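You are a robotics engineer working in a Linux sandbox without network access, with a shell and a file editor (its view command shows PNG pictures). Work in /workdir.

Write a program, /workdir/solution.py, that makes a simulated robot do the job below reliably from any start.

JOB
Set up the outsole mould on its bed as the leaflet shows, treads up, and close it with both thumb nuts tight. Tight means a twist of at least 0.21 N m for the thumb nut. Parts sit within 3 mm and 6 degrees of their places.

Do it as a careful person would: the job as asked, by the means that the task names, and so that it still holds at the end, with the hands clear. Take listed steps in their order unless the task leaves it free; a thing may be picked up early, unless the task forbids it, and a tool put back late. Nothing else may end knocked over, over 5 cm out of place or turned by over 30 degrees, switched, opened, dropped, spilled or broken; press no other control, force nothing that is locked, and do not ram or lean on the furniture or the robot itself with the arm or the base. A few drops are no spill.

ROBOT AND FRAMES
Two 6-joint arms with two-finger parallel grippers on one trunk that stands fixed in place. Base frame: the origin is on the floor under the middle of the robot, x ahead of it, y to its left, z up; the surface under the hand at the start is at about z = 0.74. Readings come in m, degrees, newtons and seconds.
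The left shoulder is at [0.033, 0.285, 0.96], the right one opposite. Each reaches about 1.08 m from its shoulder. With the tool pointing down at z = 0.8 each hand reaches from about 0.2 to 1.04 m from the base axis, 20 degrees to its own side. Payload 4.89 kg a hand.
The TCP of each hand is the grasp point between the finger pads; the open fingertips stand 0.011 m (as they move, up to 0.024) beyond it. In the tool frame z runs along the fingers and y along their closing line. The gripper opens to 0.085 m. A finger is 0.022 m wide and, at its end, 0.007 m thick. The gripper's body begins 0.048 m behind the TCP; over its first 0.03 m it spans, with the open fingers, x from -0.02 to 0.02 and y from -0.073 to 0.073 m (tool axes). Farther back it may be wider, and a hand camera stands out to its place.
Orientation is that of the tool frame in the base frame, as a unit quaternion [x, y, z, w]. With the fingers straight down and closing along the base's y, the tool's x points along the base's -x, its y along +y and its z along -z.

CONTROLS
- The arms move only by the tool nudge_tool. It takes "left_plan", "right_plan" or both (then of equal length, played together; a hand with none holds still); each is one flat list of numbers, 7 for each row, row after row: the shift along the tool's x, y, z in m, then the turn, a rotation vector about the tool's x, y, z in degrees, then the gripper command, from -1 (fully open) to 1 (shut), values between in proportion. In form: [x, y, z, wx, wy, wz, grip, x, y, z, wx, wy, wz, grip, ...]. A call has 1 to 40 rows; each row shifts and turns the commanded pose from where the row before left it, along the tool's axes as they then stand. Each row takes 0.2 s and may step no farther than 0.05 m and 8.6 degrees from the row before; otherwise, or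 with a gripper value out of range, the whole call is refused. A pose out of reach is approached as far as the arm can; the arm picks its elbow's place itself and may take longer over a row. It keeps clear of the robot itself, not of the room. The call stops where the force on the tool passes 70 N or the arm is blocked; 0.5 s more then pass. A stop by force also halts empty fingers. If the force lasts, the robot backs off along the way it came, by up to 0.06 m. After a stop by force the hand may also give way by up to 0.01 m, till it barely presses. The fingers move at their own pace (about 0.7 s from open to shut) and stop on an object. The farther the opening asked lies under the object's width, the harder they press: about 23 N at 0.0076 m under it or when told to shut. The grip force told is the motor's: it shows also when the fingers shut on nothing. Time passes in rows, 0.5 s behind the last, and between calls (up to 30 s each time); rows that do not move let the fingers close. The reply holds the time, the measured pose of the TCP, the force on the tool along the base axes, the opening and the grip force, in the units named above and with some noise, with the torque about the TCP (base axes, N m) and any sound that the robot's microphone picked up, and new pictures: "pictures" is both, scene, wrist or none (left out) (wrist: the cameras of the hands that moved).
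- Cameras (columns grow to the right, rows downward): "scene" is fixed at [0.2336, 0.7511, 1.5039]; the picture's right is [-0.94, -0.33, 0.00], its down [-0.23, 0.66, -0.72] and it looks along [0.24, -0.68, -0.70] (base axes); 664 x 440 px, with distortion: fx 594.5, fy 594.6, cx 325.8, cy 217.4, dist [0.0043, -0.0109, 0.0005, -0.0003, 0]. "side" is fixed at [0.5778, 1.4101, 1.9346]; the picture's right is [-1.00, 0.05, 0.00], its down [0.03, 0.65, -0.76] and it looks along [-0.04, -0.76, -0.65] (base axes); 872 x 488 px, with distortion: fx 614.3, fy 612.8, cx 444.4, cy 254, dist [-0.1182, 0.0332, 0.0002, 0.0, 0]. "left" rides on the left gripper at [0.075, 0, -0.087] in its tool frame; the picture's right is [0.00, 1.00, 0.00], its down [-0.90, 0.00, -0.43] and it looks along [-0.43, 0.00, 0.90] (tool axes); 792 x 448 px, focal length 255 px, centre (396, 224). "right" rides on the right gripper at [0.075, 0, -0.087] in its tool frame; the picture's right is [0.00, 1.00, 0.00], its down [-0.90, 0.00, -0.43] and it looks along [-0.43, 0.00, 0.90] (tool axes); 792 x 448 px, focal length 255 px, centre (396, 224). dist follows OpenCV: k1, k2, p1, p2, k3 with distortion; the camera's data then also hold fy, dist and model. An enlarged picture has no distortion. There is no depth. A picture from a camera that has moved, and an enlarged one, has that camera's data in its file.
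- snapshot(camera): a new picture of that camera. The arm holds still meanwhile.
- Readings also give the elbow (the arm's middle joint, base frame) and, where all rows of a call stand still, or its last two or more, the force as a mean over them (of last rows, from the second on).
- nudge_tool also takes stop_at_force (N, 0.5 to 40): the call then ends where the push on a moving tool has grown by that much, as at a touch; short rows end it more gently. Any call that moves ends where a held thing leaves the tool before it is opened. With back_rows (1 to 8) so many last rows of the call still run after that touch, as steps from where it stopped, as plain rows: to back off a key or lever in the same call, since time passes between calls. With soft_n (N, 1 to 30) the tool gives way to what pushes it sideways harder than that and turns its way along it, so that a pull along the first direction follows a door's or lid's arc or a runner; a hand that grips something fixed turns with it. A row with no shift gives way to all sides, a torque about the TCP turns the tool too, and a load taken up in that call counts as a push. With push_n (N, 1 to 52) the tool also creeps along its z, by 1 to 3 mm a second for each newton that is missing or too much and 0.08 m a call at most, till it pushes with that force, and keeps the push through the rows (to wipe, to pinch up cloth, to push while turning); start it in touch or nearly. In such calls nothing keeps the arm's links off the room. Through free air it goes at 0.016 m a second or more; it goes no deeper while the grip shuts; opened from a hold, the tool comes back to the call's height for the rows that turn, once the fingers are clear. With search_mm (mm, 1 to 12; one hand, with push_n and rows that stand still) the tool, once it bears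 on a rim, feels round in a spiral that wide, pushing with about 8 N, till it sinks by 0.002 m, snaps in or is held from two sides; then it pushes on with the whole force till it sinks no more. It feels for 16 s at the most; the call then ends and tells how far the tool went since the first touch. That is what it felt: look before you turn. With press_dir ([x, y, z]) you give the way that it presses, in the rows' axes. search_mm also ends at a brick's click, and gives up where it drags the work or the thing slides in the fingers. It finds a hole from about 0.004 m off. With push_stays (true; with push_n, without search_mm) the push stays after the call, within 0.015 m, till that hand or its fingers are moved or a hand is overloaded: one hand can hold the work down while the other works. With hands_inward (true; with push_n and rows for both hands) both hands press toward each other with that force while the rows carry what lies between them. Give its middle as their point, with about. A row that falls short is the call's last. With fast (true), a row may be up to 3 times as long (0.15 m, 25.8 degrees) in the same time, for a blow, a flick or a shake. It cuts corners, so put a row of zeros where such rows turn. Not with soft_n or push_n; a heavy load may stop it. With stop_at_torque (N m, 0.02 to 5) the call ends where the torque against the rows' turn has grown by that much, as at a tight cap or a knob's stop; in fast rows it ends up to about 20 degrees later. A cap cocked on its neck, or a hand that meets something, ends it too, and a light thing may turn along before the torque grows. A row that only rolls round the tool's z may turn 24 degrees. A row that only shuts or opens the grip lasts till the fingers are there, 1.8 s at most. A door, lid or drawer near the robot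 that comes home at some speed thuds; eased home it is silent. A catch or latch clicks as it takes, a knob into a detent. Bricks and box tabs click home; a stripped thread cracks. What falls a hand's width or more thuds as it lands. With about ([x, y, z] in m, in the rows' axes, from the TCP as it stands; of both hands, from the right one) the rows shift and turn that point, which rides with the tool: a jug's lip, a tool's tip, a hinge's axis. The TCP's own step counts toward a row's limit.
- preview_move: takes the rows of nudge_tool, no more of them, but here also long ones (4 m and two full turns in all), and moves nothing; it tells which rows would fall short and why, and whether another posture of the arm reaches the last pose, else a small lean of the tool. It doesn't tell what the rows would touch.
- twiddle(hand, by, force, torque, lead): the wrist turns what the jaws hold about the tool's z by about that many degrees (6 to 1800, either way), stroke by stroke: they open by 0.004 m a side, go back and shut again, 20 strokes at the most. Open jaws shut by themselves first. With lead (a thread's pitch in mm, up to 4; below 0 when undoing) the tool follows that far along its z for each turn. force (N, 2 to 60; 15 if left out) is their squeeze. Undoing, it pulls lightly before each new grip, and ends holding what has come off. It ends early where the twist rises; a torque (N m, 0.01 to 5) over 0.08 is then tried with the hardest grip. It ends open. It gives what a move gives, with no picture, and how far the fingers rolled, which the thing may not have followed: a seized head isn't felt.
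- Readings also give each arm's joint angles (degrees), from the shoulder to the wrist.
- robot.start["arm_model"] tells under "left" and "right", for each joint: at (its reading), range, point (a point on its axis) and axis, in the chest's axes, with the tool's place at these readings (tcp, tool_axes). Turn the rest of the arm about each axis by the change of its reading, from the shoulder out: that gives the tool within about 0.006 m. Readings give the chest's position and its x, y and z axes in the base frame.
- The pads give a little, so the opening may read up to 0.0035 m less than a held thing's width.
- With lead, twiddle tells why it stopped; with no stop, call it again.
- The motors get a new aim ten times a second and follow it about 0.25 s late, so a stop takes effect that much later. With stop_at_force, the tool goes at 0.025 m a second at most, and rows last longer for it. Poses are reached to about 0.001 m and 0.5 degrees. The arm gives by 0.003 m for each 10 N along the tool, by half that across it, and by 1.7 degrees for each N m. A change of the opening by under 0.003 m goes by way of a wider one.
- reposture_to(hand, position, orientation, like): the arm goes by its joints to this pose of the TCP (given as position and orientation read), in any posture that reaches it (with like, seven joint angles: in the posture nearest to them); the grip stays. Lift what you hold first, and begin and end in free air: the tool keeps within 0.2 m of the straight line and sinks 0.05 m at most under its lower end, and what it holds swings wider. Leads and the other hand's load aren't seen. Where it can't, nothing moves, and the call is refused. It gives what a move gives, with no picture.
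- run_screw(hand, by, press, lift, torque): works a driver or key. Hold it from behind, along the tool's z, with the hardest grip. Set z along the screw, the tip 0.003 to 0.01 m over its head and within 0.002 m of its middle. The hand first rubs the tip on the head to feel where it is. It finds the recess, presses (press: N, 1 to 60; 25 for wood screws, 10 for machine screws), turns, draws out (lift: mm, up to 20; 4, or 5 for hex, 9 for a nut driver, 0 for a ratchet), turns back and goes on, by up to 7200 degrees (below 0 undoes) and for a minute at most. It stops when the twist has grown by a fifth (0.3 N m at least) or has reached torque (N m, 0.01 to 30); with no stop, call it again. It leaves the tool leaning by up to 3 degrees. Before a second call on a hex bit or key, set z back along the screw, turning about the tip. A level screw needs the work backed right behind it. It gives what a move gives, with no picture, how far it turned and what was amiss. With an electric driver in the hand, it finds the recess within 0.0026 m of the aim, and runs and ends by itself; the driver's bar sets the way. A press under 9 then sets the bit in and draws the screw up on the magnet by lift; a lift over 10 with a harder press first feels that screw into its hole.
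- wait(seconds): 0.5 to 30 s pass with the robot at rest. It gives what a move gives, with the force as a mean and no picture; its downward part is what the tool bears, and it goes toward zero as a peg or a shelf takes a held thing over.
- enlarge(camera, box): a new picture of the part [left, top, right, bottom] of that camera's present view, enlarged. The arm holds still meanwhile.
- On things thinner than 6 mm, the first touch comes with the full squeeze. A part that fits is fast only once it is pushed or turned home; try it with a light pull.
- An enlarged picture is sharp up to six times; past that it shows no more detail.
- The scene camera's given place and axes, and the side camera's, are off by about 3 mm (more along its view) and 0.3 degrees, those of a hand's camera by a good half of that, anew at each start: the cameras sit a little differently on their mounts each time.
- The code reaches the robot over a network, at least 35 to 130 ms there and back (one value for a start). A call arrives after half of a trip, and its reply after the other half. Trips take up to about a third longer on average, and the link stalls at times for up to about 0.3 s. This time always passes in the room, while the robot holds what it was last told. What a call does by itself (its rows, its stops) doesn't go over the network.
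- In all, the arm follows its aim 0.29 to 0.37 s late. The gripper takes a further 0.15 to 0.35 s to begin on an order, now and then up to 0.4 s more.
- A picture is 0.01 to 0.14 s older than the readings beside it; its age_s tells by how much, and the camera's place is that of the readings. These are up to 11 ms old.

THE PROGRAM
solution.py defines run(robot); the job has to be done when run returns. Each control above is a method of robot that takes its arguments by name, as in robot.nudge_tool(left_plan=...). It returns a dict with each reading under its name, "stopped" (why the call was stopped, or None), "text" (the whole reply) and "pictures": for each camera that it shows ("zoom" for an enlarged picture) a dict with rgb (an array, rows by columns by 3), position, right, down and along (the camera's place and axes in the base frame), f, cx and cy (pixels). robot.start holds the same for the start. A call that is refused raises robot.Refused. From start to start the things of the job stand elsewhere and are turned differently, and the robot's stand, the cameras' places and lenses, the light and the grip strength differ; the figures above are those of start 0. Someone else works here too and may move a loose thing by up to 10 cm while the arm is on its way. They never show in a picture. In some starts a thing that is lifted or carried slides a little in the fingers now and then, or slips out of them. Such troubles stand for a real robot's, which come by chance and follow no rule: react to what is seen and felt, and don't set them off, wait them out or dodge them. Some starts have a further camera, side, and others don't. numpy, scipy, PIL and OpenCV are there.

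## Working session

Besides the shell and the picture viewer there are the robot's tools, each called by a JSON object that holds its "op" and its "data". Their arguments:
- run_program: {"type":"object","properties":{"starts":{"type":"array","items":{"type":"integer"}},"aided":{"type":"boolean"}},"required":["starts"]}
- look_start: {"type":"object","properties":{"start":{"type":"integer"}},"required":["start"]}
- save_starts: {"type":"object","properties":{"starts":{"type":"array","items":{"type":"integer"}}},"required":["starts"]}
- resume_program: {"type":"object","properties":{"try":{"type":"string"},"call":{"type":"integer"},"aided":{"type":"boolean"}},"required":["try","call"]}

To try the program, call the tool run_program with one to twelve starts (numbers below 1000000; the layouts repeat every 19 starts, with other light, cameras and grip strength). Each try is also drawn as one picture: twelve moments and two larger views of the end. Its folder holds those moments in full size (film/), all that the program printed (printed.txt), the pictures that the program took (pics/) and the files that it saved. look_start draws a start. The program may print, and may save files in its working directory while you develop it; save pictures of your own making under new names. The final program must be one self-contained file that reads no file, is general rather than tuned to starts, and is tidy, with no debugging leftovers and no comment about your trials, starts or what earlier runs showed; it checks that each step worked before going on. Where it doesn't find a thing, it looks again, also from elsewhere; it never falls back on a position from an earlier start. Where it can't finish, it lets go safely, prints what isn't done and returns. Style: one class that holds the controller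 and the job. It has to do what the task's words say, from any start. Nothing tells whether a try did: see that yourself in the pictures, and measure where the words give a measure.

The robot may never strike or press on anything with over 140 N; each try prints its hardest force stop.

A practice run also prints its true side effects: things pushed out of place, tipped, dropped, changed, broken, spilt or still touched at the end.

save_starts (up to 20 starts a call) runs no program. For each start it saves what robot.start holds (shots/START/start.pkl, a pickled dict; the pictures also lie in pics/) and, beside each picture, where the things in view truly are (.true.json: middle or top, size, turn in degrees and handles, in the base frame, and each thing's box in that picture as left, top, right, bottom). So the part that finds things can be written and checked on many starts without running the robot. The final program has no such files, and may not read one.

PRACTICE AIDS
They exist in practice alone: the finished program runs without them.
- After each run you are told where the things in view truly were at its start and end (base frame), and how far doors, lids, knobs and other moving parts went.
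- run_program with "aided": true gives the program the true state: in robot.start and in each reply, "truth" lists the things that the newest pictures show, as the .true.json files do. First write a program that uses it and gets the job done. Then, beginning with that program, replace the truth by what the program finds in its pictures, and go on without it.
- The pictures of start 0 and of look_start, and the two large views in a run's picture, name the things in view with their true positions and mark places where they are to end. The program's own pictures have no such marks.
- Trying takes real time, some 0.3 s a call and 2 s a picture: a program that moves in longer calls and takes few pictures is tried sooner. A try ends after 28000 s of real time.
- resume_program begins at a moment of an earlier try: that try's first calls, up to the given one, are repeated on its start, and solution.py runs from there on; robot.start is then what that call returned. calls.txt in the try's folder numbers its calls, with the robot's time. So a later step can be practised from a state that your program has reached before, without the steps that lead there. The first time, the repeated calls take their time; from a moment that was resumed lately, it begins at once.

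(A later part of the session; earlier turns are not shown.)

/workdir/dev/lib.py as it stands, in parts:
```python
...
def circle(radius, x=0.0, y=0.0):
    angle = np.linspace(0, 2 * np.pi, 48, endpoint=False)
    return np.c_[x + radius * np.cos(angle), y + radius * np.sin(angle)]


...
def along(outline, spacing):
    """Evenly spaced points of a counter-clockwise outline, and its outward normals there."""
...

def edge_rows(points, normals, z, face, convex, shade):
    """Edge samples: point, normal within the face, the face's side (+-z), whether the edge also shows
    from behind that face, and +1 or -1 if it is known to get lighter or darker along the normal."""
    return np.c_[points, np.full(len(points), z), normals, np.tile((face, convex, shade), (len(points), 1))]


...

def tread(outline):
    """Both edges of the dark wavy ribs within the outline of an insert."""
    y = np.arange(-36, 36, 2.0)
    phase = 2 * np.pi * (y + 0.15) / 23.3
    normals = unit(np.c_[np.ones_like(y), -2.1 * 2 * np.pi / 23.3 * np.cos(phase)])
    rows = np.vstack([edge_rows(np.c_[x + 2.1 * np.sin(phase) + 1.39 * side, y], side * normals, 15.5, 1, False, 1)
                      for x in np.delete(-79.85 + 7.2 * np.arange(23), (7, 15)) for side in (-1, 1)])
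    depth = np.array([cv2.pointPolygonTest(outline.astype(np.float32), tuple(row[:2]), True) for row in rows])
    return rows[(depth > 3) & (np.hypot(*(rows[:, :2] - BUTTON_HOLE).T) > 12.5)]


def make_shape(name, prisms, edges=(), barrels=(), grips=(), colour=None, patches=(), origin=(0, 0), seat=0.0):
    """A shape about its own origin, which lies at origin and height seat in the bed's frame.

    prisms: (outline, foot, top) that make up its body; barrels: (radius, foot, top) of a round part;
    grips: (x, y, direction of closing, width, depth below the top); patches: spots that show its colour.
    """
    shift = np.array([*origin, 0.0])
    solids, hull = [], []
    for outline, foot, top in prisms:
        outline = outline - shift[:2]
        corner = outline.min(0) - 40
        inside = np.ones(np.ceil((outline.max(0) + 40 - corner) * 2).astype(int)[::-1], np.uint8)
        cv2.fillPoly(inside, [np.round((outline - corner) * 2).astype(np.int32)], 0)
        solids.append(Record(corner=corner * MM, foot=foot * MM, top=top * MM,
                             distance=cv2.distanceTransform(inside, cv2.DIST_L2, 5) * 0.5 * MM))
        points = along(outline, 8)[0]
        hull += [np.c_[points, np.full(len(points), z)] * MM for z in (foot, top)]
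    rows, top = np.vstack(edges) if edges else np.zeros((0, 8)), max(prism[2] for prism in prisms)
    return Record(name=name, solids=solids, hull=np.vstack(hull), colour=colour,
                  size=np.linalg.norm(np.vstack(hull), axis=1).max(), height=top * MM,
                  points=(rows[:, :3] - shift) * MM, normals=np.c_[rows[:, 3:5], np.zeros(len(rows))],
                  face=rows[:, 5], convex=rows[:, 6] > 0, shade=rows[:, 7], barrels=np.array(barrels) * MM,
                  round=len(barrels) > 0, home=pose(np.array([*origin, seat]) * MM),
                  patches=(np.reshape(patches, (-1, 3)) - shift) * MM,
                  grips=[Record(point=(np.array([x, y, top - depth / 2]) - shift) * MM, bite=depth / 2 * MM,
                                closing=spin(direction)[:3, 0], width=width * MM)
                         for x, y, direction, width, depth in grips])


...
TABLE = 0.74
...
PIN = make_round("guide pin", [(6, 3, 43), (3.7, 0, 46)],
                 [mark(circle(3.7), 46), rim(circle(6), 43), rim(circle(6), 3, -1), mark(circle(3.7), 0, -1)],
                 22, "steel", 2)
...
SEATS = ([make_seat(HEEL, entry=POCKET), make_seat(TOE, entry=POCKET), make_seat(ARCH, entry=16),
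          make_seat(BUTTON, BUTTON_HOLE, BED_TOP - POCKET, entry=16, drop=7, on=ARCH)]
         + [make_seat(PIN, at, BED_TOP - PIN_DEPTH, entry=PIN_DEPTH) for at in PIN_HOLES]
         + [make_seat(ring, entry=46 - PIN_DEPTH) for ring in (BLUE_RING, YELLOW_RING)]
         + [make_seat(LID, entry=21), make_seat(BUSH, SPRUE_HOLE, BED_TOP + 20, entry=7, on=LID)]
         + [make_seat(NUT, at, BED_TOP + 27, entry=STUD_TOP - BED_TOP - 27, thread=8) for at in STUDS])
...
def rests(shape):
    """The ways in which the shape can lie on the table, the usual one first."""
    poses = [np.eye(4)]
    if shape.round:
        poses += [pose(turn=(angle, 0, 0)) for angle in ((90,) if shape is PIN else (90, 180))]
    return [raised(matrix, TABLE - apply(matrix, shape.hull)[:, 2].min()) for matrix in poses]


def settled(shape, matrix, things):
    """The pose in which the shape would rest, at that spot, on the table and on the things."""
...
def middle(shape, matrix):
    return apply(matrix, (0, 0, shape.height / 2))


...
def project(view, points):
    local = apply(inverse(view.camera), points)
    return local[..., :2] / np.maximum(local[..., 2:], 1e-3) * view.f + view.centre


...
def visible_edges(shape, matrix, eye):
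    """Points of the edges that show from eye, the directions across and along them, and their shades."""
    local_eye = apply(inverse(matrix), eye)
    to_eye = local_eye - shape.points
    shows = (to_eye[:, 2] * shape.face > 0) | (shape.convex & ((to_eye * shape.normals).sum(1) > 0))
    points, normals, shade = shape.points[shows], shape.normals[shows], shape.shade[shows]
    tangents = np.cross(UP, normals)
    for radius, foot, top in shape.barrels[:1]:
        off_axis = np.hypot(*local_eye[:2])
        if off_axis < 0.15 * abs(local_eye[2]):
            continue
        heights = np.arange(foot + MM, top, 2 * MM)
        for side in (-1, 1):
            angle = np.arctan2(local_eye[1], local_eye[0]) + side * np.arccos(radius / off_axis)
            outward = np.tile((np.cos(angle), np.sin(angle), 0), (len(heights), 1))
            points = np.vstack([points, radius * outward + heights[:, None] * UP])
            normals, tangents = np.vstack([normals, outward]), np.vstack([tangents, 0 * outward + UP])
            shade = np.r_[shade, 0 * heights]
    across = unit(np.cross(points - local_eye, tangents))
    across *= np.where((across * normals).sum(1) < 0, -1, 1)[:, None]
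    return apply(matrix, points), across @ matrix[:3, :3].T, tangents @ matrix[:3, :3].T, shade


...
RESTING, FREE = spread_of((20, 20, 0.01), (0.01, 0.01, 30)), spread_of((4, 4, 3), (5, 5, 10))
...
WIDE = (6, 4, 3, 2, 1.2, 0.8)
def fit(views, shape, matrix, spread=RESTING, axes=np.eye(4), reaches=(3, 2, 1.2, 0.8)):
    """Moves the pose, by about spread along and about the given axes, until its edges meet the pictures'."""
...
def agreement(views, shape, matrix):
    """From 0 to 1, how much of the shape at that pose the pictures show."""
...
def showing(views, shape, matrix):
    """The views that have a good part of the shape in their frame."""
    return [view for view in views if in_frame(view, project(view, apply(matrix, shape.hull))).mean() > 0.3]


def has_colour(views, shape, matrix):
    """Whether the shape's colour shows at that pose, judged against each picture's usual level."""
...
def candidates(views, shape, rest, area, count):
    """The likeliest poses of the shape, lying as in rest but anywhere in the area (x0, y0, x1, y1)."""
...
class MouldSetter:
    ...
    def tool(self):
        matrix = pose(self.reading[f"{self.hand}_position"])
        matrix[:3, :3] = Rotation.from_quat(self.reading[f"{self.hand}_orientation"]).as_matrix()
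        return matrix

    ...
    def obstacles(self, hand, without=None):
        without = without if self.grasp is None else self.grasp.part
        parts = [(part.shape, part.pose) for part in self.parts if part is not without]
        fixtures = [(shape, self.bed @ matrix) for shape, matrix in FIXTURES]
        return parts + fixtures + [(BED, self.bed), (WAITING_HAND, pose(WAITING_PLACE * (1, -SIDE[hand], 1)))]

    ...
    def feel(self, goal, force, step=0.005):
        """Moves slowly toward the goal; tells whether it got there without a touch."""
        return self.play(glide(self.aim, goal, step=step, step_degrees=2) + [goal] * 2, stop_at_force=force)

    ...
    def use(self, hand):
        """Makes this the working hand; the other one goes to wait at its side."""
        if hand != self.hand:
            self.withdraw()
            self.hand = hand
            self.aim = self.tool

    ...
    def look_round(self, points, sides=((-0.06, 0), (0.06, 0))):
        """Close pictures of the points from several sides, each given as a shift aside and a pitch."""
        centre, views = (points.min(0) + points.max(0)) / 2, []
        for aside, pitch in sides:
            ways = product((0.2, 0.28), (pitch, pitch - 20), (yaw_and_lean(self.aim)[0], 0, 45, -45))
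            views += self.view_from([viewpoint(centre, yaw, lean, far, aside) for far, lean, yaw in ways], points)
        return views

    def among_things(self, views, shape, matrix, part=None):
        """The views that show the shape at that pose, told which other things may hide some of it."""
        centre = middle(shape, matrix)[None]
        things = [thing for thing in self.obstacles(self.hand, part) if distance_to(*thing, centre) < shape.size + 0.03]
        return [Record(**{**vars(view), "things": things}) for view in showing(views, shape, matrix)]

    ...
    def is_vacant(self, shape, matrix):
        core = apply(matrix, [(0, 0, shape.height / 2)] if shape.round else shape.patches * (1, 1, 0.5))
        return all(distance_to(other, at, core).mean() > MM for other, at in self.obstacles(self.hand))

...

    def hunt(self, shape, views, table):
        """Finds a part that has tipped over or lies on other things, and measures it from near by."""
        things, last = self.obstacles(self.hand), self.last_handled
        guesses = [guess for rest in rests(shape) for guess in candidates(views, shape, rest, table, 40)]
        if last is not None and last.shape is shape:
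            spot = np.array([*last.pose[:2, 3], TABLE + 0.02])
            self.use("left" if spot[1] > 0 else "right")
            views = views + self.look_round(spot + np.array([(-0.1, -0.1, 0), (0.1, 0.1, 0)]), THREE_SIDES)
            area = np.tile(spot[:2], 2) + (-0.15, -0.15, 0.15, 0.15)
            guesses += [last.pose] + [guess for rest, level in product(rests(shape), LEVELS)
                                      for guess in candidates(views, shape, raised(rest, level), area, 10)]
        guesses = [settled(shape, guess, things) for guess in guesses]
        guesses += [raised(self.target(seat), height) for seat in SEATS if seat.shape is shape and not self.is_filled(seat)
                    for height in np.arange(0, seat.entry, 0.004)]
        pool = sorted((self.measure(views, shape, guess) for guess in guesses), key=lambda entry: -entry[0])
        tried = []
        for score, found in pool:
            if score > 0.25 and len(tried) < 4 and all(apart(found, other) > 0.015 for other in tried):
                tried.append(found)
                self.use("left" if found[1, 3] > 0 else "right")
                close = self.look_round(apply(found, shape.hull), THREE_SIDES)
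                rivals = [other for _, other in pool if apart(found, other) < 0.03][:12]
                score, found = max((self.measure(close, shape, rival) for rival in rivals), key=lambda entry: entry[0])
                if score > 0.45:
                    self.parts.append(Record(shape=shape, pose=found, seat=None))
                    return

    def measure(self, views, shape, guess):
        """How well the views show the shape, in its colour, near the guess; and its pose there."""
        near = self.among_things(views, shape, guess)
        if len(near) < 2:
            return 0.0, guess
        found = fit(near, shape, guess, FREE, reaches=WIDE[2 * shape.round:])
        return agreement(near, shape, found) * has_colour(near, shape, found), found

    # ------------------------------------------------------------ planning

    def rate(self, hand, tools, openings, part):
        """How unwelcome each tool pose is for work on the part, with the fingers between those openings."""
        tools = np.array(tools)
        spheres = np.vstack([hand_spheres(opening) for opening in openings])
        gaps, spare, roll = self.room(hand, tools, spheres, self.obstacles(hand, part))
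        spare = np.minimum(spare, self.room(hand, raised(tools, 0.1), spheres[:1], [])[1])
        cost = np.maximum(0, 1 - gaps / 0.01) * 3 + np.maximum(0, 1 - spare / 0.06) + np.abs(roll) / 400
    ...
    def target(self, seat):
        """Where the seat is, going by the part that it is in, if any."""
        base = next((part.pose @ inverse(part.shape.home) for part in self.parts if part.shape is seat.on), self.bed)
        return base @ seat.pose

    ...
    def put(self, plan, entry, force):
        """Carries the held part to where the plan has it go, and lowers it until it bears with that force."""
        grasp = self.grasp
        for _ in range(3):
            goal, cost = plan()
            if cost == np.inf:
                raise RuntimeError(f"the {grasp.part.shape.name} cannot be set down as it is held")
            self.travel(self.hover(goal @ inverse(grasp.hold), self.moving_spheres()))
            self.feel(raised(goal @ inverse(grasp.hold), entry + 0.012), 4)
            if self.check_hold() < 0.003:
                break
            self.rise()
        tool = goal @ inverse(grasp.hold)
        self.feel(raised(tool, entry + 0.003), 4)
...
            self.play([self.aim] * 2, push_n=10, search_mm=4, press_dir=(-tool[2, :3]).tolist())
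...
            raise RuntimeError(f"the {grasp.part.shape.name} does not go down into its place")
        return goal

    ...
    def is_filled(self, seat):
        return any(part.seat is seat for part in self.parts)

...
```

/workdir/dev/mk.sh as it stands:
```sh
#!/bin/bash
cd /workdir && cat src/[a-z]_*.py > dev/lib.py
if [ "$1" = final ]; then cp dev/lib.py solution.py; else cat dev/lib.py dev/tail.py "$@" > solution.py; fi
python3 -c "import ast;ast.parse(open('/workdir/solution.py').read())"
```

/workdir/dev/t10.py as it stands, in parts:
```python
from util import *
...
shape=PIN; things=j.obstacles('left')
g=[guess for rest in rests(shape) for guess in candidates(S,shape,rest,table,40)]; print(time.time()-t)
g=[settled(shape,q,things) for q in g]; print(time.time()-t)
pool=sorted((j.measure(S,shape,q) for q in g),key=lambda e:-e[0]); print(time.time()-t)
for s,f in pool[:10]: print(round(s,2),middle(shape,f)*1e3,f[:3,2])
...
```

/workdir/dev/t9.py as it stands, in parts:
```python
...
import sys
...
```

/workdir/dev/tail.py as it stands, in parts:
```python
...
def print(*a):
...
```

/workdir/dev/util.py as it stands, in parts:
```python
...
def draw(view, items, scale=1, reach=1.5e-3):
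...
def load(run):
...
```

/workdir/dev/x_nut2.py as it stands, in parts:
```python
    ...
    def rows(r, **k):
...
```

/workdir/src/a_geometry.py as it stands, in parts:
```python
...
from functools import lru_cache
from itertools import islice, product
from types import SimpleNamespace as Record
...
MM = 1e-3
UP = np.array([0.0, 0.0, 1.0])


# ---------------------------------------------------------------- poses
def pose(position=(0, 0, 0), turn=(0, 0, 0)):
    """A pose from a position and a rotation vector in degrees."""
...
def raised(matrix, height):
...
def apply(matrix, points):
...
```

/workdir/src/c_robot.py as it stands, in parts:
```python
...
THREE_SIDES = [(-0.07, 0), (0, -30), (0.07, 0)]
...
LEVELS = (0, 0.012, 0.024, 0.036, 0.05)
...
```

```bash
cd /workdir/dev; cat > t11.py <<'EOF'
from util import *
d,V=load('007_start17'); S=[v for v in V if 'survey' in v.by]
m=pose((0.470,-0.072,0.746),(0,0,17))@pose(turn=(0,90,0))@pose((0,0,-0.023))
near=showing(S,PIN,m); ims=[]
for mm in (m, fit(near,PIN,pose((-0.003,-0.001,0))@m,FREE)):
  print(middle(PIN,mm)*1e3,agreement(near,PIN,mm),[round(agreement([v],PIN,mm),2) for v in near])
for v in near:
    c=project(v,middle(PIN,m)[None])[0]; x0,y0=(int(max(0,k-55)) for k in c)
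    a=cv2.resize(v.rgb[y0:y0+110,x0:x0+110,::-1],(440,440),interpolation=cv2.INTER_CUBIC)
    b=draw(v,[(PIN,m)],4)[4*y0:4*y0+440,4*x0:4*x0+440]; b=cv2.resize(b,(440,440))
    ims.append(np.vstack([a,b]))
cv2.imwrite('/tmp/a.png',np.hstack(ims))
EOF
python3 t11.py
```

```text
[470. -72. 746.] 0.4478114478114478 [0.5, 0.49, 0.55, 0.25]
[467.03 -73.32 745.76] 0.4844290657439446 [0.8, 0.39, 0.54, 0.35]
```

View /tmp/a.png

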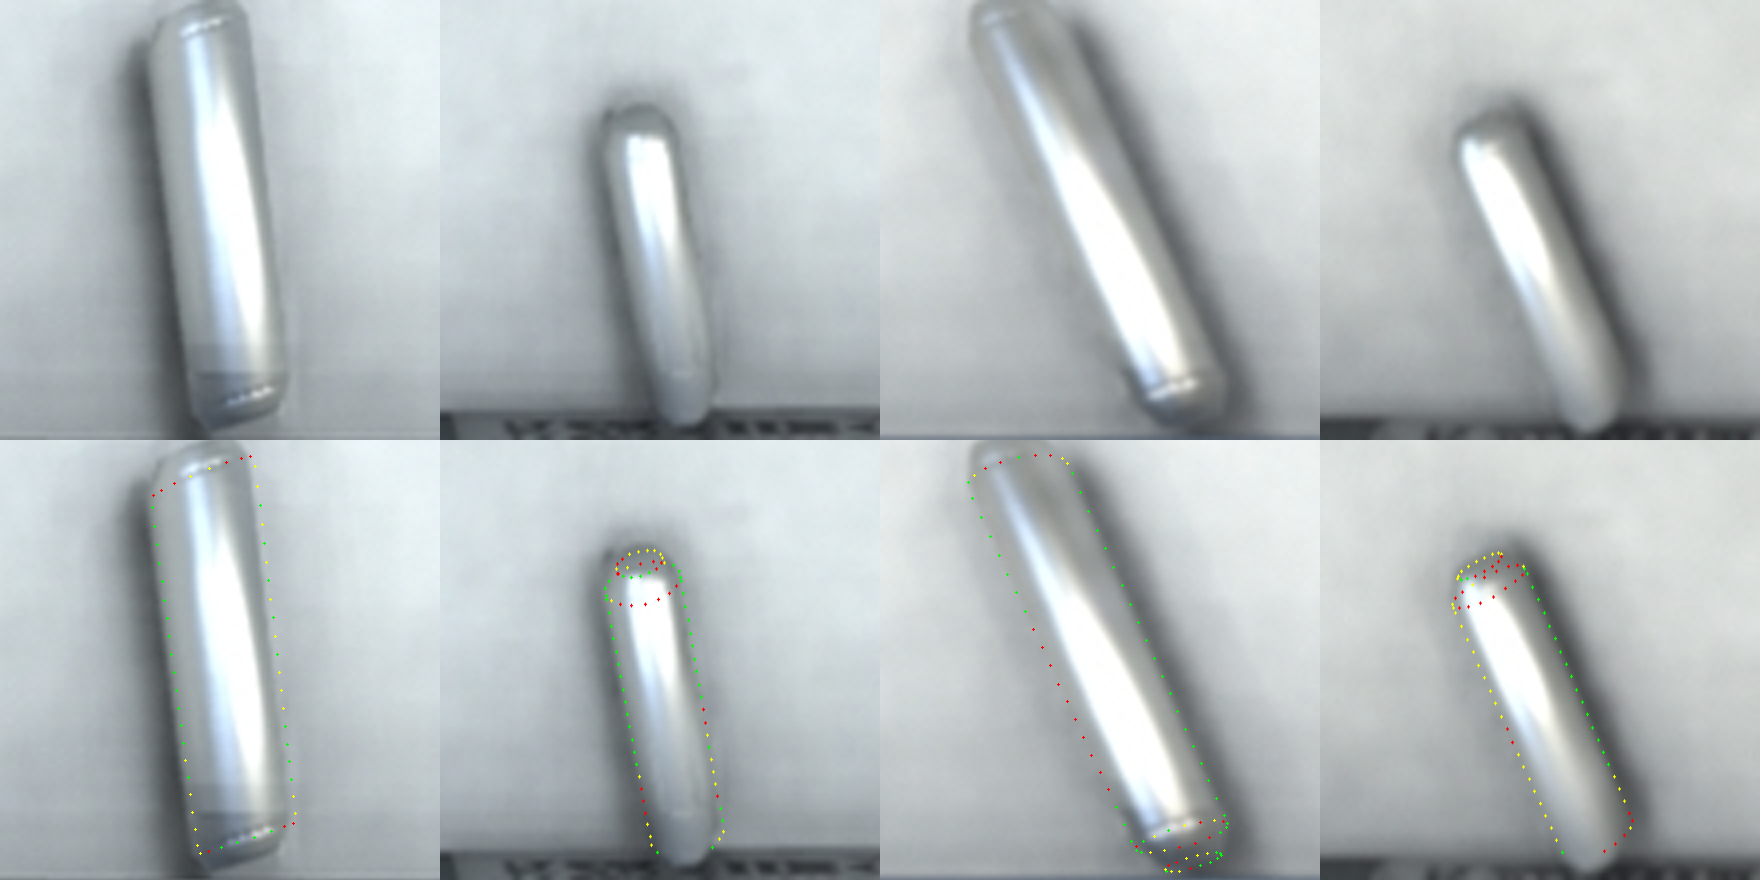

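```bash
cd /workdir; cat > dev/ed.py <<'EOF'
def sub(path, old, new):
    path = '/workdir/src/' + {'a': 'a_geometry', 'b': 'b_shapes', 'c': 'c_robot', 'd': 'd_vision', 'e': 'e_setter'}[path] + '.py'
    s = open(path).read()
    assert s.count(old) == 1, (path, old, s.count(old))
    open(path, 'w').write(s.replace(old, new))
def between(path, start, end, new):
    path = '/workdir/src/' + {'a': 'a_geometry', 'b': 'b_shapes', 'c': 'c_robot', 'd': 'd_vision', 'e': 'e_setter'}[path] + '.py'
    s = open(path).read()
    assert s.count(start) == 1, (start, s.count(start))
    i = s.index(start); j = s.index(end, i + 1) if end else len(s)
    open(path, 'w').write(s[:i] + new + s[j:])
EOF
cd dev; python3 - <<'EOF'
from ed import *
between('b', "def edge_rows(", "def tread(", '''def edge_rows(points, normals, z, face, flare, shade):
    """Edge samples: point, normal within the face, the face's side (+-z), how much the wall behind the edge
    flares out, and +1 or -1 if the edge is known to get lighter or darker along the normal."""
    return np.c_[points, np.full(len(points), z), normals, np.tile((face, flare, shade), (len(points), 1))]


def rim(outline, z, face=1, shade=0, spacing=2.0, flare=0.0):
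    return edge_rows(*along(outline, spacing), z, face, flare, shade)


def mark(outline, z, face=1, shade=0, spacing=2.0):
    """An edge within a face, which shows only from that side."""
    return rim(outline, z, face, shade, spacing, FLAT)


''')
sub('b', "15.5, 1, False, 1)", "15.5, 1, FLAT, 1)")
sub('b', "convex=rows[:, 6] > 0,", "flare=rows[:, 6],")
sub('b', "[mark(circle(3.7), 46), rim(circle(6), 43), rim(circle(6), 3, -1), mark(circle(3.7), 0, -1)],", "[rim(circle(3.7), 46, flare=0.8), rim(circle(6), 43), rim(circle(6), 3, -1),\n                  rim(circle(3.7), 0, -1, flare=0.8)],")
sub('a', "UP = np.array([0.0, 0.0, 1.0])\n", "UP = np.array([0.0, 0.0, 1.0])\nFLAT = 1e3\n")
sub('d', "    shows = (to_eye[:, 2] * shape.face > 0) | (shape.convex & ((to_eye * shape.normals).sum(1) > 0))\n",
 "    facing = to_eye[:, 2] * shape.face\n    shows = (facing > 0) | ((to_eye * shape.normals).sum(1) + shape.flare * facing > 0)\n")
between('e', "    def hunt(", "    def measure(", '''    def hunt(self, shape, views, table):
        """Finds a part that has tipped over, or that lies on other things near where it was last handled."""
        things, last = self.obstacles(self.hand), self.last_handled
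        guesses = [guess for rest in rests(shape) for guess in candidates(views, shape, rest, table, 60)
                   if self.is_vacant(shape, guess)]
        if last is not None and last.shape is shape:
            spot = np.array([*last.pose[:2, 3], TABLE + 0.02])
            self.use("left" if spot[1] > 0 else "right")
            views = views + self.look_round(spot + np.array([(-0.1, -0.1, 0), (0.1, 0.1, 0)]), THREE_SIDES)
            area = np.tile(spot[:2], 2) + (-0.15, -0.15, 0.15, 0.15)
            guesses += [last.pose] + [guess for rest, level in product(rests(shape), LEVELS)
                                      for guess in candidates(views, shape, raised(rest, level), area, 10)]
        guesses = [settled(shape, guess, things) for guess in guesses]
        guesses += [raised(self.target(seat), height) for seat in SEATS for height in np.arange(0, seat.entry, 0.004)
                    if seat.shape is shape and not self.is_filled(seat)]
        pool = sorted((self.measure(views, shape, guess) for guess in guesses), key=lambda find: -find.score)
        finds = []
        while pool and pool[0].score > 0.25 and len(finds) < 5 and all(find.score < 0.65 for find in finds):
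            likeliest = pool[0].pose
            near = [np.linalg.norm(middle(shape, find.pose) - middle(shape, likeliest)) < 0.02 for find in pool]
            self.use("left" if likeliest[1, 3] > 0 else "right")
            close = self.look_round(apply(likeliest, shape.hull), THREE_SIDES)
            rivals = [self.measure(close, shape, find.pose) for find in islice(compress(pool, near), 12)]
            finds.append(max(rivals, key=lambda find: find.score))
            pool = list(compress(pool, np.logical_not(near)))
        self.parts += sorted((find for find in finds if find.score > 0.4), key=lambda find: -find.score)[:1]

''')
between('e', "    def measure(", "    # ------------------------------------------------------------ planning", '''    def measure(self, views, shape, guess):
        """The part that the views show near the guess, with a score for how well they show it and its colour."""
        near = self.among_things(views, shape, guess)
        if len(near) < 2:
            return Record(shape=shape, pose=guess, seat=None, score=0.0)
        found = fit(near, shape, guess, FREE, reaches=WIDE[2 * shape.round:])
        score = agreement(near, shape, found) * has_colour(near, shape, found)
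        return Record(shape=shape, pose=found, seat=None, score=score)

''')
sub('a', "import islice, product", "import compress, islice, product")
sub('e', """        self.feel(raised(tool, -0.004 if force else 0), force or 4, step=0.002)
        if entry and self.tool[2, 3] > tool[2, 3] + 0.0025:""", """        self.feel(raised(tool, -0.006 if force else 0), force or 4, step=0.002)
        if entry and self.tool[2, 3] > tool[2, 3] + 0.0025:""")
sub('e', """        if self.tool[2, 3] > tool[2, 3] + 0.0025:
            raise""", """        if self.tool[2, 3] > tool[2, 3] + np.clip(entry / 2, 0.0035, 0.005):
            raise""")
EOF
./mk.sh; sed -i 's/key=lambda e:-e\[0\])/key=lambda e:-e.score); pool=[(p.score,p.pose) for p in pool]/; s/table,40)\]/table,60) if j.is_vacant(shape,guess)]/' t10.py; export OMP_NUM_THREADS=1; python3 t10.py | tail -12;  python3 t9.py 1 | grep start17
```

```text
62.94311237335205
63.600192070007324
0.43 [470.59 -72.49 745.86] [-0.97 -0.25 -0.  ]
0.4 [464.69 -73.99 745.79] [0.96 0.26 0.05]
0.38 [467.14 -71.93 743.33] [-0.93 -0.36 -0.02]
0.37 [470.97 -75.31 747.94] [0.95 0.33 0.01]
0.33 [715.75 215.49 769.14] [-0.05  0.01  1.  ]
0.31 [472.2  -72.29 744.97] [1.   0.08 0.02]
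0.3 [714.7  248.65 768.82] [-0.04 -0.04  1.  ]
0.27 [531.84 139.34 778.4 ] [ 0.   -0.01  1.  ]
0.26 [ 753.07 -287.45  789.33] [-0.42  0.    0.91]
0.26 [ 563.28 -365.25  778.81] [-0.45 -0.41  0.79]
007_start17 4 heel  r3.3; toe i r3.2; RELAYarch  r1.9; arch  r4.2; size  r3.3; guide r0.5; guide r0.6; guide r6.0/30; guide r7.9/30; blue  r3.1; yello l3.5; lid l0.9; sprue l2.8; thumb l0.5; thumb r0.8
```

```bash
cd /workdir; dev/mk.sh
```

```text
(no output)
```

{"op": "run_program", "data": {"starts": [1,2,4,7,10,13,17,15], "aided": true}}

```text
start 1: the program ran to its end; ended at 2730 s after 1103 calls; force stops 0; side effects: none; picture: runs/013_start1/film.png
truly, at the start (base frame, m): heel tread insert middle [0.561, -0.146, 0.748], turned 91.0 degrees; arch tread insert middle [0.635, -0.332, 0.748], turned 97.0 degrees; toe tread insert middle [0.897, -0.336, 0.748], turned 15.0 degrees; size button middle [0.879, -0.425, 0.75], turned 88.0 degrees; guide pin middle [0.688, -0.037, 0.763], turned -156.0 degrees; guide pin middle [0.612, -0.195, 0.763], turned -13.0 degrees; guide pin middle [0.829, -0.178, 0.763], turned 25.0 degrees; guide pin middle [0.905, -0.211, 0.763], turned -166.0 degrees; side ring middle [0.548, 0.105, 0.75], turned 45.0 degrees; side ring middle [0.782, 0.345, 0.75], turned -99.0 degrees; mould lid middle [0.994, 0.315, 0.757], turned 136.0 degrees; sprue bush middle [0.721, -0.489, 0.749], turned 122.0 degrees; thumb nut middle [0.692, -0.436, 0.748], turned -146.0 degrees; thumb nut middle [0.913, -0.119, 0.748], turned 95.0 degrees
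truly, at the end (base frame, m): heel tread insert middle [0.769, 0.054, 0.767], turned -90.0 degrees; arch tread insert middle [0.771, 0.0, 0.767], turned -90.0 degrees; toe tread insert middle [0.771, -0.055, 0.767], turned -90.0 degrees; size button middle [0.771, -0.001, 0.769], turned 139.0 degrees; guide pin middle [0.723, -0.078, 0.776], turned -142.0 degrees; guide pin middle [0.817, 0.078, 0.776], turned 33.0 degrees; guide pin middle [0.723, 0.078, 0.776], turned 41.0 degrees; guide pin middle [0.817, -0.078, 0.776], turned 164.0 degrees; side ring middle [0.739, -0.001, 0.775], turned -90.0 degrees; side ring middle [0.802, 0.0, 0.775], turned -90.0 degrees; mould lid middle [0.77, 0.0, 0.807], turned -90.0 degrees; sprue bush middle [0.77, 0.06, 0.797], turned -126.0 degrees; thumb nut middle [0.779, -0.253, 0.754], turned 79.0 degrees; thumb nut middle [0.77, 0.118, 0.799], turned -78.0 degrees
#66 Looking again: the heel insert slipped out of the fingers.
#108 Looking again: the heel insert slipped out of the fingers.
#214 Looking again: the size button cannot be set down as it is held.
#258 Looking again: the size button cannot be set down as it is held.
#440 Looking again: the lid slipped out of the fingers.
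#518 Looking again: the sprue bush slipped out of the fingers.
#578 Looking again: the thumb nut slipped out of the fingers.
#669 Looking again: the thumb nut does not sit in its place.
#742 Looking again: there is no way to grip the thumb nut.
#809 Looking again: there is no way to grip the thumb nut.
#882 Looking again: there is no way to grip the thumb nut.
#956 Looking again: there is no way to grip the thumb nut.
#1029 Looking again: there is no way to grip the thumb nut.
#1101 Stopping: there is no way to grip the thumb nut.
#1103 Not done: the thumb nut is not in its place.

start 2: the program ran to its end; ended at 2572 s after 749 calls; force stops 0; side effects: none; picture: runs/013_start2/film.png
truly, at the start (base frame, m): heel tread insert middle [0.755, -0.278, 0.748], turned -148.0 degrees; arch tread insert middle [0.746, -0.452, 0.748], turned -103.0 degrees; toe tread insert middle [0.518, -0.415, 0.748], turned 153.0 degrees; size button middle [0.612, -0.308, 0.75], turned -113.0 degrees; guide pin middle [0.527, -0.135, 0.763], turned -7.0 degrees; guide pin middle [0.487, -0.009, 0.763], turned -175.0 degrees; guide pin middle [0.524, 0.05, 0.763], turned -49.0 degrees; guide pin middle [0.502, -0.196, 0.763], turned -165.0 degrees; side ring middle [0.407, 0.287, 0.75], turned -98.0 degrees; side ring middle [0.761, 0.198, 0.75], turned -91.0 degrees; mould lid middle [0.908, 0.353, 0.757], turned 76.0 degrees; sprue bush middle [0.754, -0.17, 0.749], turned 76.0 degrees; thumb nut middle [0.543, -0.334, 0.748], turned -7.0 degrees; thumb nut middle [0.405, -0.091, 0.748], turned -39.0 degrees; trial outsole middle [0.916, -0.389, 0.744], turned -4.0 degrees
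truly, at the end (base frame, m): heel tread insert middle [0.62, 0.056, 0.767], turned -90.0 degrees; arch tread insert middle [0.62, 0.001, 0.767], turned -90.0 degrees; toe tread insert middle [0.621, -0.055, 0.767], turned -90.0 degrees; size button middle [0.62, 0.001, 0.769], turned -82.0 degrees; guide pin middle [0.573, -0.078, 0.776], turned 9.0 degrees; guide pin middle [0.667, 0.078, 0.776], turned -175.0 degrees; guide pin middle [0.573, 0.078, 0.776], turned -49.0 degrees; guide pin middle [0.667, -0.078, 0.776], turned 149.0 degrees; side ring middle [0.588, 0.001, 0.775], turned -90.0 degrees; side ring middle [0.651, 0.0, 0.775], turned -90.0 degrees; mould lid middle [0.619, 0.002, 0.807], turned -90.0 degrees; sprue bush middle [0.619, 0.061, 0.797], turned 92.0 degrees; thumb nut middle [0.631, -0.13, 0.776], turned -21.0 degrees; thumb nut middle [0.62, 0.118, 0.799], turned 141.0 degrees; heel pod middle [0.545, 0.58, 0.747], turned -90.0 degrees; heel pod middle [0.55, 0.64, 0.747], turned -90.0 degrees
#105 Looking again: the arch insert is not between the fingers.
#365 Looking again: the thumb nut does not sit in its place.
#418 Looking again: the thumb nut does not run down its stud.
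#486 Looking again: the thumb nut does not sit in its place.
#561 Looking again: there is no way to grip the thumb nut.
#621 Looking again: there is no way to grip the thumb nut.
#681 Looking again: there is no way to grip the thumb nut.
#747 Stopping: there is no way to grip the thumb nut.
#749 Not done: the thumb nut is not in its place.

start 4: the program ran to its end; ended at 1125 s after 353 calls; force stops 0; side effects: none; picture: runs/013_start4/film.png
truly, at the start (base frame, m): heel tread insert middle [0.615, -0.045, 0.748], turned 104.0 degrees; arch tread insert middle [0.543, -0.288, 0.748], turned 11.0 degrees; toe tread insert middle [0.729, -0.378, 0.748], turned -120.0 degrees; size button middle [0.871, -0.041, 0.75], turned 5.0 degrees; guide pin middle [0.876, -0.335, 0.763], turned -14.0 degrees; guide pin middle [0.895, -0.133, 0.763], turned 39.0 degrees; guide pin middle [0.668, -0.273, 0.763], turned 164.0 degrees; guide pin middle [0.859, -0.48, 0.763], turned 83.0 degrees; side ring middle [0.588, 0.264, 0.75], turned -156.0 degrees; side ring middle [0.796, 0.306, 0.75], turned -99.0 degrees; mould lid middle [1.016, 0.357, 0.757], turned 38.0 degrees; sprue bush middle [0.613, -0.258, 0.749], turned -66.0 degrees; thumb nut middle [0.627, -0.404, 0.748], turned 162.0 degrees; thumb nut middle [0.702, -0.499, 0.748], turned 138.0 degrees
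truly, at the end (base frame, m): heel tread insert middle [0.77, 0.055, 0.767], turned -90.0 degrees; arch tread insert middle [0.771, 0.002, 0.767], turned -90.0 degrees; toe tread insert middle [0.771, -0.055, 0.767], turned -90.0 degrees; size button middle [0.771, 0.001, 0.769], turned 4.0 degrees; guide pin middle [0.817, -0.078, 0.776], turned -41.0 degrees; guide pin middle [0.723, 0.078, 0.776], turned 24.0 degrees; guide pin middle [0.817, 0.078, 0.776], turned -167.0 degrees; guide pin middle [0.723, -0.078, 0.776], turned -169.0 degrees; side ring middle [0.739, 0.0, 0.775], turned -90.0 degrees; side ring middle [0.801, -0.001, 0.775], turned -90.0 degrees; mould lid middle [0.77, -0.001, 0.801], turned -91.0 degrees; sprue bush middle [0.77, 0.059, 0.795], turned -36.0 degrees; thumb nut middle [0.77, 0.118, 0.8], turned 113.0 degrees; thumb nut middle [0.77, -0.118, 0.8], turned -128.0 degrees
#353 The mould is set up and closed.

start 7: the program ran to its end; ended at 2377 s after 800 calls; force stops 0; side effects: none; picture: runs/013_start7/film.png
truly, at the start (base frame, m): heel tread insert middle [0.583, 0.072, 0.748], turned -15.0 degrees; arch tread insert middle [0.731, -0.277, 0.748], turned 73.0 degrees; toe tread insert middle [0.659, -0.037, 0.748], turned -47.0 degrees; size button middle [0.631, -0.423, 0.75], turned -122.0 degrees; guide pin middle [0.588, -0.272, 0.763], turned -44.0 degrees; guide pin middle [0.869, -0.022, 0.763], turned -78.0 degrees; guide pin middle [0.661, -0.156, 0.763], turned 109.0 degrees; guide pin middle [0.883, -0.29, 0.763], turned 129.0 degrees; side ring middle [0.532, 0.363, 0.75], turned -102.0 degrees; side ring middle [0.699, 0.227, 0.75], turned -117.0 degrees; mould lid middle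 [1.001, 0.378, 0.757], turned 130.0 degrees; sprue bush middle [0.934, -0.161, 0.749], turned 16.0 degrees; thumb nut middle [0.601, -0.159, 0.748], turned 64.0 degrees; thumb nut middle [0.888, -0.354, 0.748], turned -126.0 degrees
truly, at the end (base frame, m): heel tread insert middle [0.769, 0.055, 0.767], turned -90.0 degrees; arch tread insert middle [0.77, 0.001, 0.767], turned -90.0 degrees; toe tread insert middle [0.77, -0.054, 0.767], turned -90.0 degrees; size button middle [0.77, 0.002, 0.769], turned -78.0 degrees; guide pin middle [0.723, 0.078, 0.776], turned -44.0 degrees; guide pin middle [0.723, -0.078, 0.776], turned -63.0 degrees; guide pin middle [0.817, 0.078, 0.776], turned 140.0 degrees; guide pin middle [0.817, -0.078, 0.776], turned 99.0 degrees; side ring middle [0.738, 0.0, 0.775], turned -90.0 degrees; side ring middle [0.801, -0.001, 0.775], turned -90.0 degrees; mould lid middle [0.77, 0.001, 0.807], turned -90.0 degrees; sprue bush middle [0.771, 0.061, 0.797], turned 45.0 degrees; thumb nut middle [0.77, 0.118, 0.799], turned -90.0 degrees; thumb nut middle [0.755, -0.133, 0.773], turned -124.0 degrees
#80 Looking again: the toe insert cannot be set down as it is held.
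#378 Looking again: the thumb nut does not run down its stud.
#446 Looking again: the thumb nut does not sit in its place.
#519 Looking again: there is no way to grip the thumb nut.
#593 Looking again: there is no way to grip the thumb nut.
#659 Looking again: there is no way to grip the thumb nut.
#732 Looking again: there is no way to grip the thumb nut.
#798 Stopping: there is no way to grip the thumb nut.
#800 Not done: the thumb nut is not in its place.

start 10: the program ran to its end; ended at 3515 s after 832 calls; force stops 0; side effects: none; picture: runs/013_start10/film.png
truly, at the start (base frame, m): heel tread insert middle [0.749, 0.077, 0.748], turned 148.0 degrees; arch tread insert middle [0.399, -0.068, 0.748], turned -48.0 degrees; toe tread insert middle [0.72, -0.455, 0.748], turned 151.0 degrees; size button middle [0.543, -0.408, 0.75], turned -128.0 degrees; guide pin middle [0.643, 0.166, 0.763], turned -172.0 degrees; guide pin middle [0.496, -0.378, 0.763], turned 29.0 degrees; guide pin middle [0.482, -0.172, 0.763], turned 138.0 degrees; guide pin middle [0.742, -0.235, 0.763], turned 79.0 degrees; side ring middle [0.364, 0.19, 0.75], turned 130.0 degrees; side ring middle [0.558, 0.256, 0.75], turned -84.0 degrees; mould lid middle [0.792, 0.278, 0.757], turned -172.0 degrees; sprue bush middle [0.526, -0.303, 0.749], turned -174.0 degrees; thumb nut middle [0.53, -0.128, 0.748], turned 13.0 degrees; thumb nut middle [0.76, -0.282, 0.748], turned 62.0 degrees
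truly, at the end (base frame, m): heel tread insert middle [0.621, 0.056, 0.767], turned -90.0 degrees; arch tread insert middle [0.62, 0.0, 0.767], turned -90.0 degrees; toe tread insert middle [0.621, -0.055, 0.767], turned -90.0 degrees; size button middle [0.62, 0.0, 0.769], turned -70.0 degrees; guide pin middle [0.573, -0.078, 0.776], turned -80.0 degrees; guide pin middle [0.573, 0.079, 0.776], turned 56.0 degrees; guide pin middle [0.667, 0.078, 0.776], turned 146.0 degrees; guide pin middle [0.667, -0.078, 0.776], turned 56.0 degrees; side ring middle [0.589, 0.0, 0.775], turned -90.0 degrees; side ring middle [0.651, -0.001, 0.775], turned -90.0 degrees; mould lid middle [0.62, 0.002, 0.807], turned -90.0 degrees; sprue bush middle [0.621, 0.062, 0.797], turned -144.0 degrees; thumb nut middle [0.599, -0.094, 0.811], turned 44.0 degrees; thumb nut middle [0.62, 0.118, 0.799], turned -86.0 degrees; heel pod middle [0.545, 0.58, 0.747], turned -90.0 degrees; heel pod middle [0.55, 0.64, 0.747], turned -90.0 degrees
#139 Looking again: the size button is not between the fingers.
#243 Looking again: the guide pin does not sit in its place.
#426 Looking again: the thumb nut does not sit in its place.
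#499 Looking again: the thumb nut does not run down its stud.
#578 Looking again: the thumb nut does not sit in its place.
#624 Looking again: the thumb nut does not go down into its place.
#682 Looking again: the thumb nut does not sit in its place.
#760 Looking again: the thumb nut does not sit in its place.
#830 Stopping: the thumb nut does not sit in its place.
#832 Not done: the thumb nut is not in its place.

start 13: the program ran to its end; ended at 1380 s after 474 calls; force stops 0; side effects: none; picture: runs/013_start13/film.png
truly, at the start (base frame, m): heel tread insert middle [0.72, -0.138, 0.748], turned -96.0 degrees; arch tread insert middle [0.462, -0.452, 0.748], turned 31.0 degrees; toe tread insert middle [0.579, -0.519, 0.748], turned 122.0 degrees; size button middle [0.334, -0.113, 0.75], turned -178.0 degrees; guide pin middle [0.687, -0.363, 0.763], turned 29.0 degrees; guide pin middle [0.404, -0.124, 0.763], turned 130.0 degrees; guide pin middle [0.334, -0.192, 0.763], turned -170.0 degrees; guide pin middle [0.457, -0.165, 0.763], turned 136.0 degrees; side ring middle [0.399, 0.196, 0.75], turned 41.0 degrees; side ring middle [0.773, 0.432, 0.75], turned 176.0 degrees; mould lid middle [0.773, 0.226, 0.757], turned -179.0 degrees; sprue bush middle [0.511, -0.333, 0.749], turned 161.0 degrees; thumb nut middle [0.662, -0.496, 0.748], turned -90.0 degrees; thumb nut middle [0.464, -0.071, 0.748], turned 22.0 degrees; trial outsole middle [0.866, -0.389, 0.744], turned -4.0 degrees; trial outsole middle [0.866, -0.489, 0.744], turned 5.0 degrees
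truly, at the end (base frame, m): heel tread insert middle [0.57, 0.056, 0.767], turned -90.0 degrees; arch tread insert middle [0.571, 0.002, 0.767], turned -90.0 degrees; toe tread insert middle [0.57, -0.055, 0.767], turned -90.0 degrees; size button middle [0.571, 0.002, 0.769], turned 174.0 degrees; guide pin middle [0.523, -0.078, 0.776], turned 56.0 degrees; guide pin middle [0.523, 0.078, 0.776], turned 101.0 degrees; guide pin middle [0.617, -0.078, 0.776], turned 161.0 degrees; guide pin middle [0.617, 0.078, 0.776], turned 151.0 degrees; side ring middle [0.539, -0.001, 0.775], turned -90.0 degrees; side ring middle [0.601, 0.001, 0.775], turned -90.0 degrees; mould lid middle [0.57, 0.0, 0.801], turned -91.0 degrees; sprue bush middle [0.571, 0.061, 0.795], turned -169.0 degrees; thumb nut middle [0.57, -0.118, 0.8], turned 1.0 degrees; thumb nut middle [0.57, 0.118, 0.8], turned -43.0 degrees; heel pod middle [0.495, 0.58, 0.747], turned -90.0 degrees; light module middle [0.565, 0.565, 0.747], turned -82.0 degrees
#118 Looking again: the arch insert is not between the fingers.
#269 Looking again: the guide pin does not sit in its place.
#474 The mould is set up and closed.

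start 17: the program ran to its end; ended at 2868 s after 1055 calls; force stops 0; side effects: none; picture: runs/013_start17/film.png
truly, at the start (base frame, m): heel tread insert middle [0.483, -0.239, 0.748], turned 16.0 degrees; arch tread insert middle [0.331, -0.272, 0.748], turned 5.0 degrees; toe tread insert middle [0.426, -0.427, 0.748], turned -52.0 degrees; size button middle [0.569, -0.359, 0.75], turned -64.0 degrees; guide pin middle [0.47, -0.072, 0.746], turned 107.0 degrees; guide pin middle [0.392, -0.025, 0.763], turned 58.0 degrees; guide pin middle [0.668, -0.225, 0.763], turned -140.0 degrees; guide pin middle [0.702, -0.544, 0.763], turned -20.0 degrees; side ring middle [0.383, 0.309, 0.75], turned 110.0 degrees; side ring middle [0.524, 0.228, 0.75], turned -94.0 degrees; mould lid middle [0.799, 0.271, 0.757], turned -128.0 degrees; sprue bush middle [0.696, -0.088, 0.749], turned -43.0 degrees; thumb nut middle [0.398, -0.12, 0.748], turned 163.0 degrees; thumb nut middle [0.655, -0.381, 0.748], turned -157.0 degrees; trial outsole middle [0.865, -0.439, 0.744], turned -4.0 degrees; trial outsole middle [0.865, -0.539, 0.744], turned 5.0 degrees
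truly, at the end (base frame, m): heel tread insert middle [0.571, 0.005, 0.767], turned -90.0 degrees; arch tread insert middle [0.57, -0.05, 0.767], turned -90.0 degrees; toe tread insert middle [0.571, -0.105, 0.767], turned -90.0 degrees; size button middle [0.57, -0.05, 0.769], turned -35.0 degrees; guide pin middle [0.523, -0.128, 0.776], turned -164.0 degrees; guide pin middle [0.617, 0.028, 0.776], turned 56.0 degrees; guide pin middle [0.617, -0.128, 0.776], turned -169.0 degrees; guide pin middle [0.523, 0.028, 0.776], turned 85.0 degrees; side ring middle [0.538, -0.05, 0.775], turned -90.0 degrees; side ring middle [0.602, -0.05, 0.775], turned -90.0 degrees; mould lid middle [0.57, -0.048, 0.807], turned -90.0 degrees; sprue bush middle [0.57, 0.012, 0.797], turned 154.0 degrees; thumb nut middle [0.616, -0.24, 0.764], turned -143.0 degrees; thumb nut middle [0.57, 0.068, 0.799], turned 61.0 degrees; heel pod middle [0.495, 0.53, 0.747], turned -90.0 degrees; heel pod middle [0.5, 0.59, 0.747], turned -90.0 degrees
#204 Looking again: there is no way to grip the guide pin.
#251 Looking again: there is no way to grip the guide pin.
#298 Looking again: there is no way to grip the guide pin.
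#345 Looking again: there is no way to grip the guide pin.
#472 Looking again: the sprue bush slipped out of the fingers.
#525 Looking again: the sprue bush cannot be set down as it is held.
#627 Looking again: the thumb nut slipped out of the fingers.
#695 Looking again: there is no way to grip the thumb nut.
#747 Looking again: the thumb nut does not sit in its place.
#818 Looking again: the thumb nut does not sit in its place.
#878 Looking again: there is no free way for the hand.
#959 Looking again: the thumb nut does not sit in its place.
#1006 Looking again: there is no way to grip the thumb nut.
#1053 Stopping: there is no way to grip the thumb nut.
#1055 Not done: the thumb nut is not in its place.

start 15: the program ran to its end; ended at 1722 s after 783 calls; force stops 0; side effects: none; picture: runs/013_start15/film.png
truly, at the start (base frame, m): heel tread insert middle [0.459, -0.017, 0.748], turned 178.0 degrees; arch tread insert middle [0.573, -0.493, 0.748], turned 48.0 degrees; toe tread insert middle [0.317, -0.225, 0.748], turned 134.0 degrees; size button middle [0.729, -0.098, 0.75], turned -152.0 degrees; guide pin middle [0.331, -0.374, 0.763], turned -164.0 degrees; guide pin middle [0.724, 0.037, 0.763], turned -35.0 degrees; guide pin middle [0.708, -0.187, 0.763], turned -67.0 degrees; guide pin middle [0.746, -0.337, 0.763], turned -149.0 degrees; side ring middle [0.361, 0.126, 0.75], turned 46.0 degrees; side ring middle [0.574, 0.278, 0.75], turned 66.0 degrees; mould lid middle [0.764, 0.319, 0.757], turned -93.0 degrees; sprue bush middle [0.534, -0.406, 0.749], turned -106.0 degrees; thumb nut middle [0.558, -0.286, 0.748], turned 168.0 degrees; thumb nut middle [0.486, -0.199, 0.748], turned 18.0 degrees; leaflet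 middle [0.879, -0.07, 0.873], turned -90.0 degrees; trial outsole middle [0.865, -0.389, 0.744], turned -4.0 degrees
truly, at the end (base frame, m): heel tread insert middle [0.571, 0.055, 0.767], turned -90.0 degrees; arch tread insert middle [0.571, 0.001, 0.767], turned -90.0 degrees; toe tread insert middle [0.571, -0.055, 0.767], turned -90.0 degrees; size button middle [0.571, 0.001, 0.769], turned -138.0 degrees; guide pin middle [0.534, 0.085, 0.779], turned -120.0 degrees; guide pin middle [0.617, 0.078, 0.776], turned -35.0 degrees; guide pin middle [0.617, -0.078, 0.776], turned -112.0 degrees; guide pin middle [0.745, -0.338, 0.746], turned -94.0 degrees; side ring middle [0.361, 0.126, 0.75], turned 46.0 degrees; side ring middle [0.574, 0.278, 0.75], turned 66.0 degrees; mould lid middle [0.764, 0.319, 0.757], turned -93.0 degrees; sprue bush middle [0.534, -0.406, 0.749], turned -106.0 degrees; thumb nut middle [0.558, -0.286, 0.748], turned 168.0 degrees; thumb nut middle [0.486, -0.199, 0.748], turned 18.0 degrees; heel pod middle [0.495, 0.58, 0.747], turned -90.0 degrees; light module middle [0.565, 0.565, 0.747], turned -82.0 degrees
#71 Looking again: the heel insert cannot be set down as it is held.
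#250 Looking again: the guide pin does not sit in its place.
#333 Looking again: the guide pin does not go down into its place.
#426 Looking again: the guide pin does not go down into its place.
#515 Looking again: the guide pin does not go down into its place.
#595 Looking again: the guide pin is no longer where it was.
#670 Looking again: the guide pin is no longer where it was.
#781 Stopping: there is no way to grip the guide pin.
#783 Not done: the guide pin is not in its place; the guide pin is not in its place; the blue side ring is not in its place; the yellow side ring is not in its place; the lid is not in its place; the sprue bush is not in its place; the thumb nut is not in its place; the thumb nut is not in its place.
```

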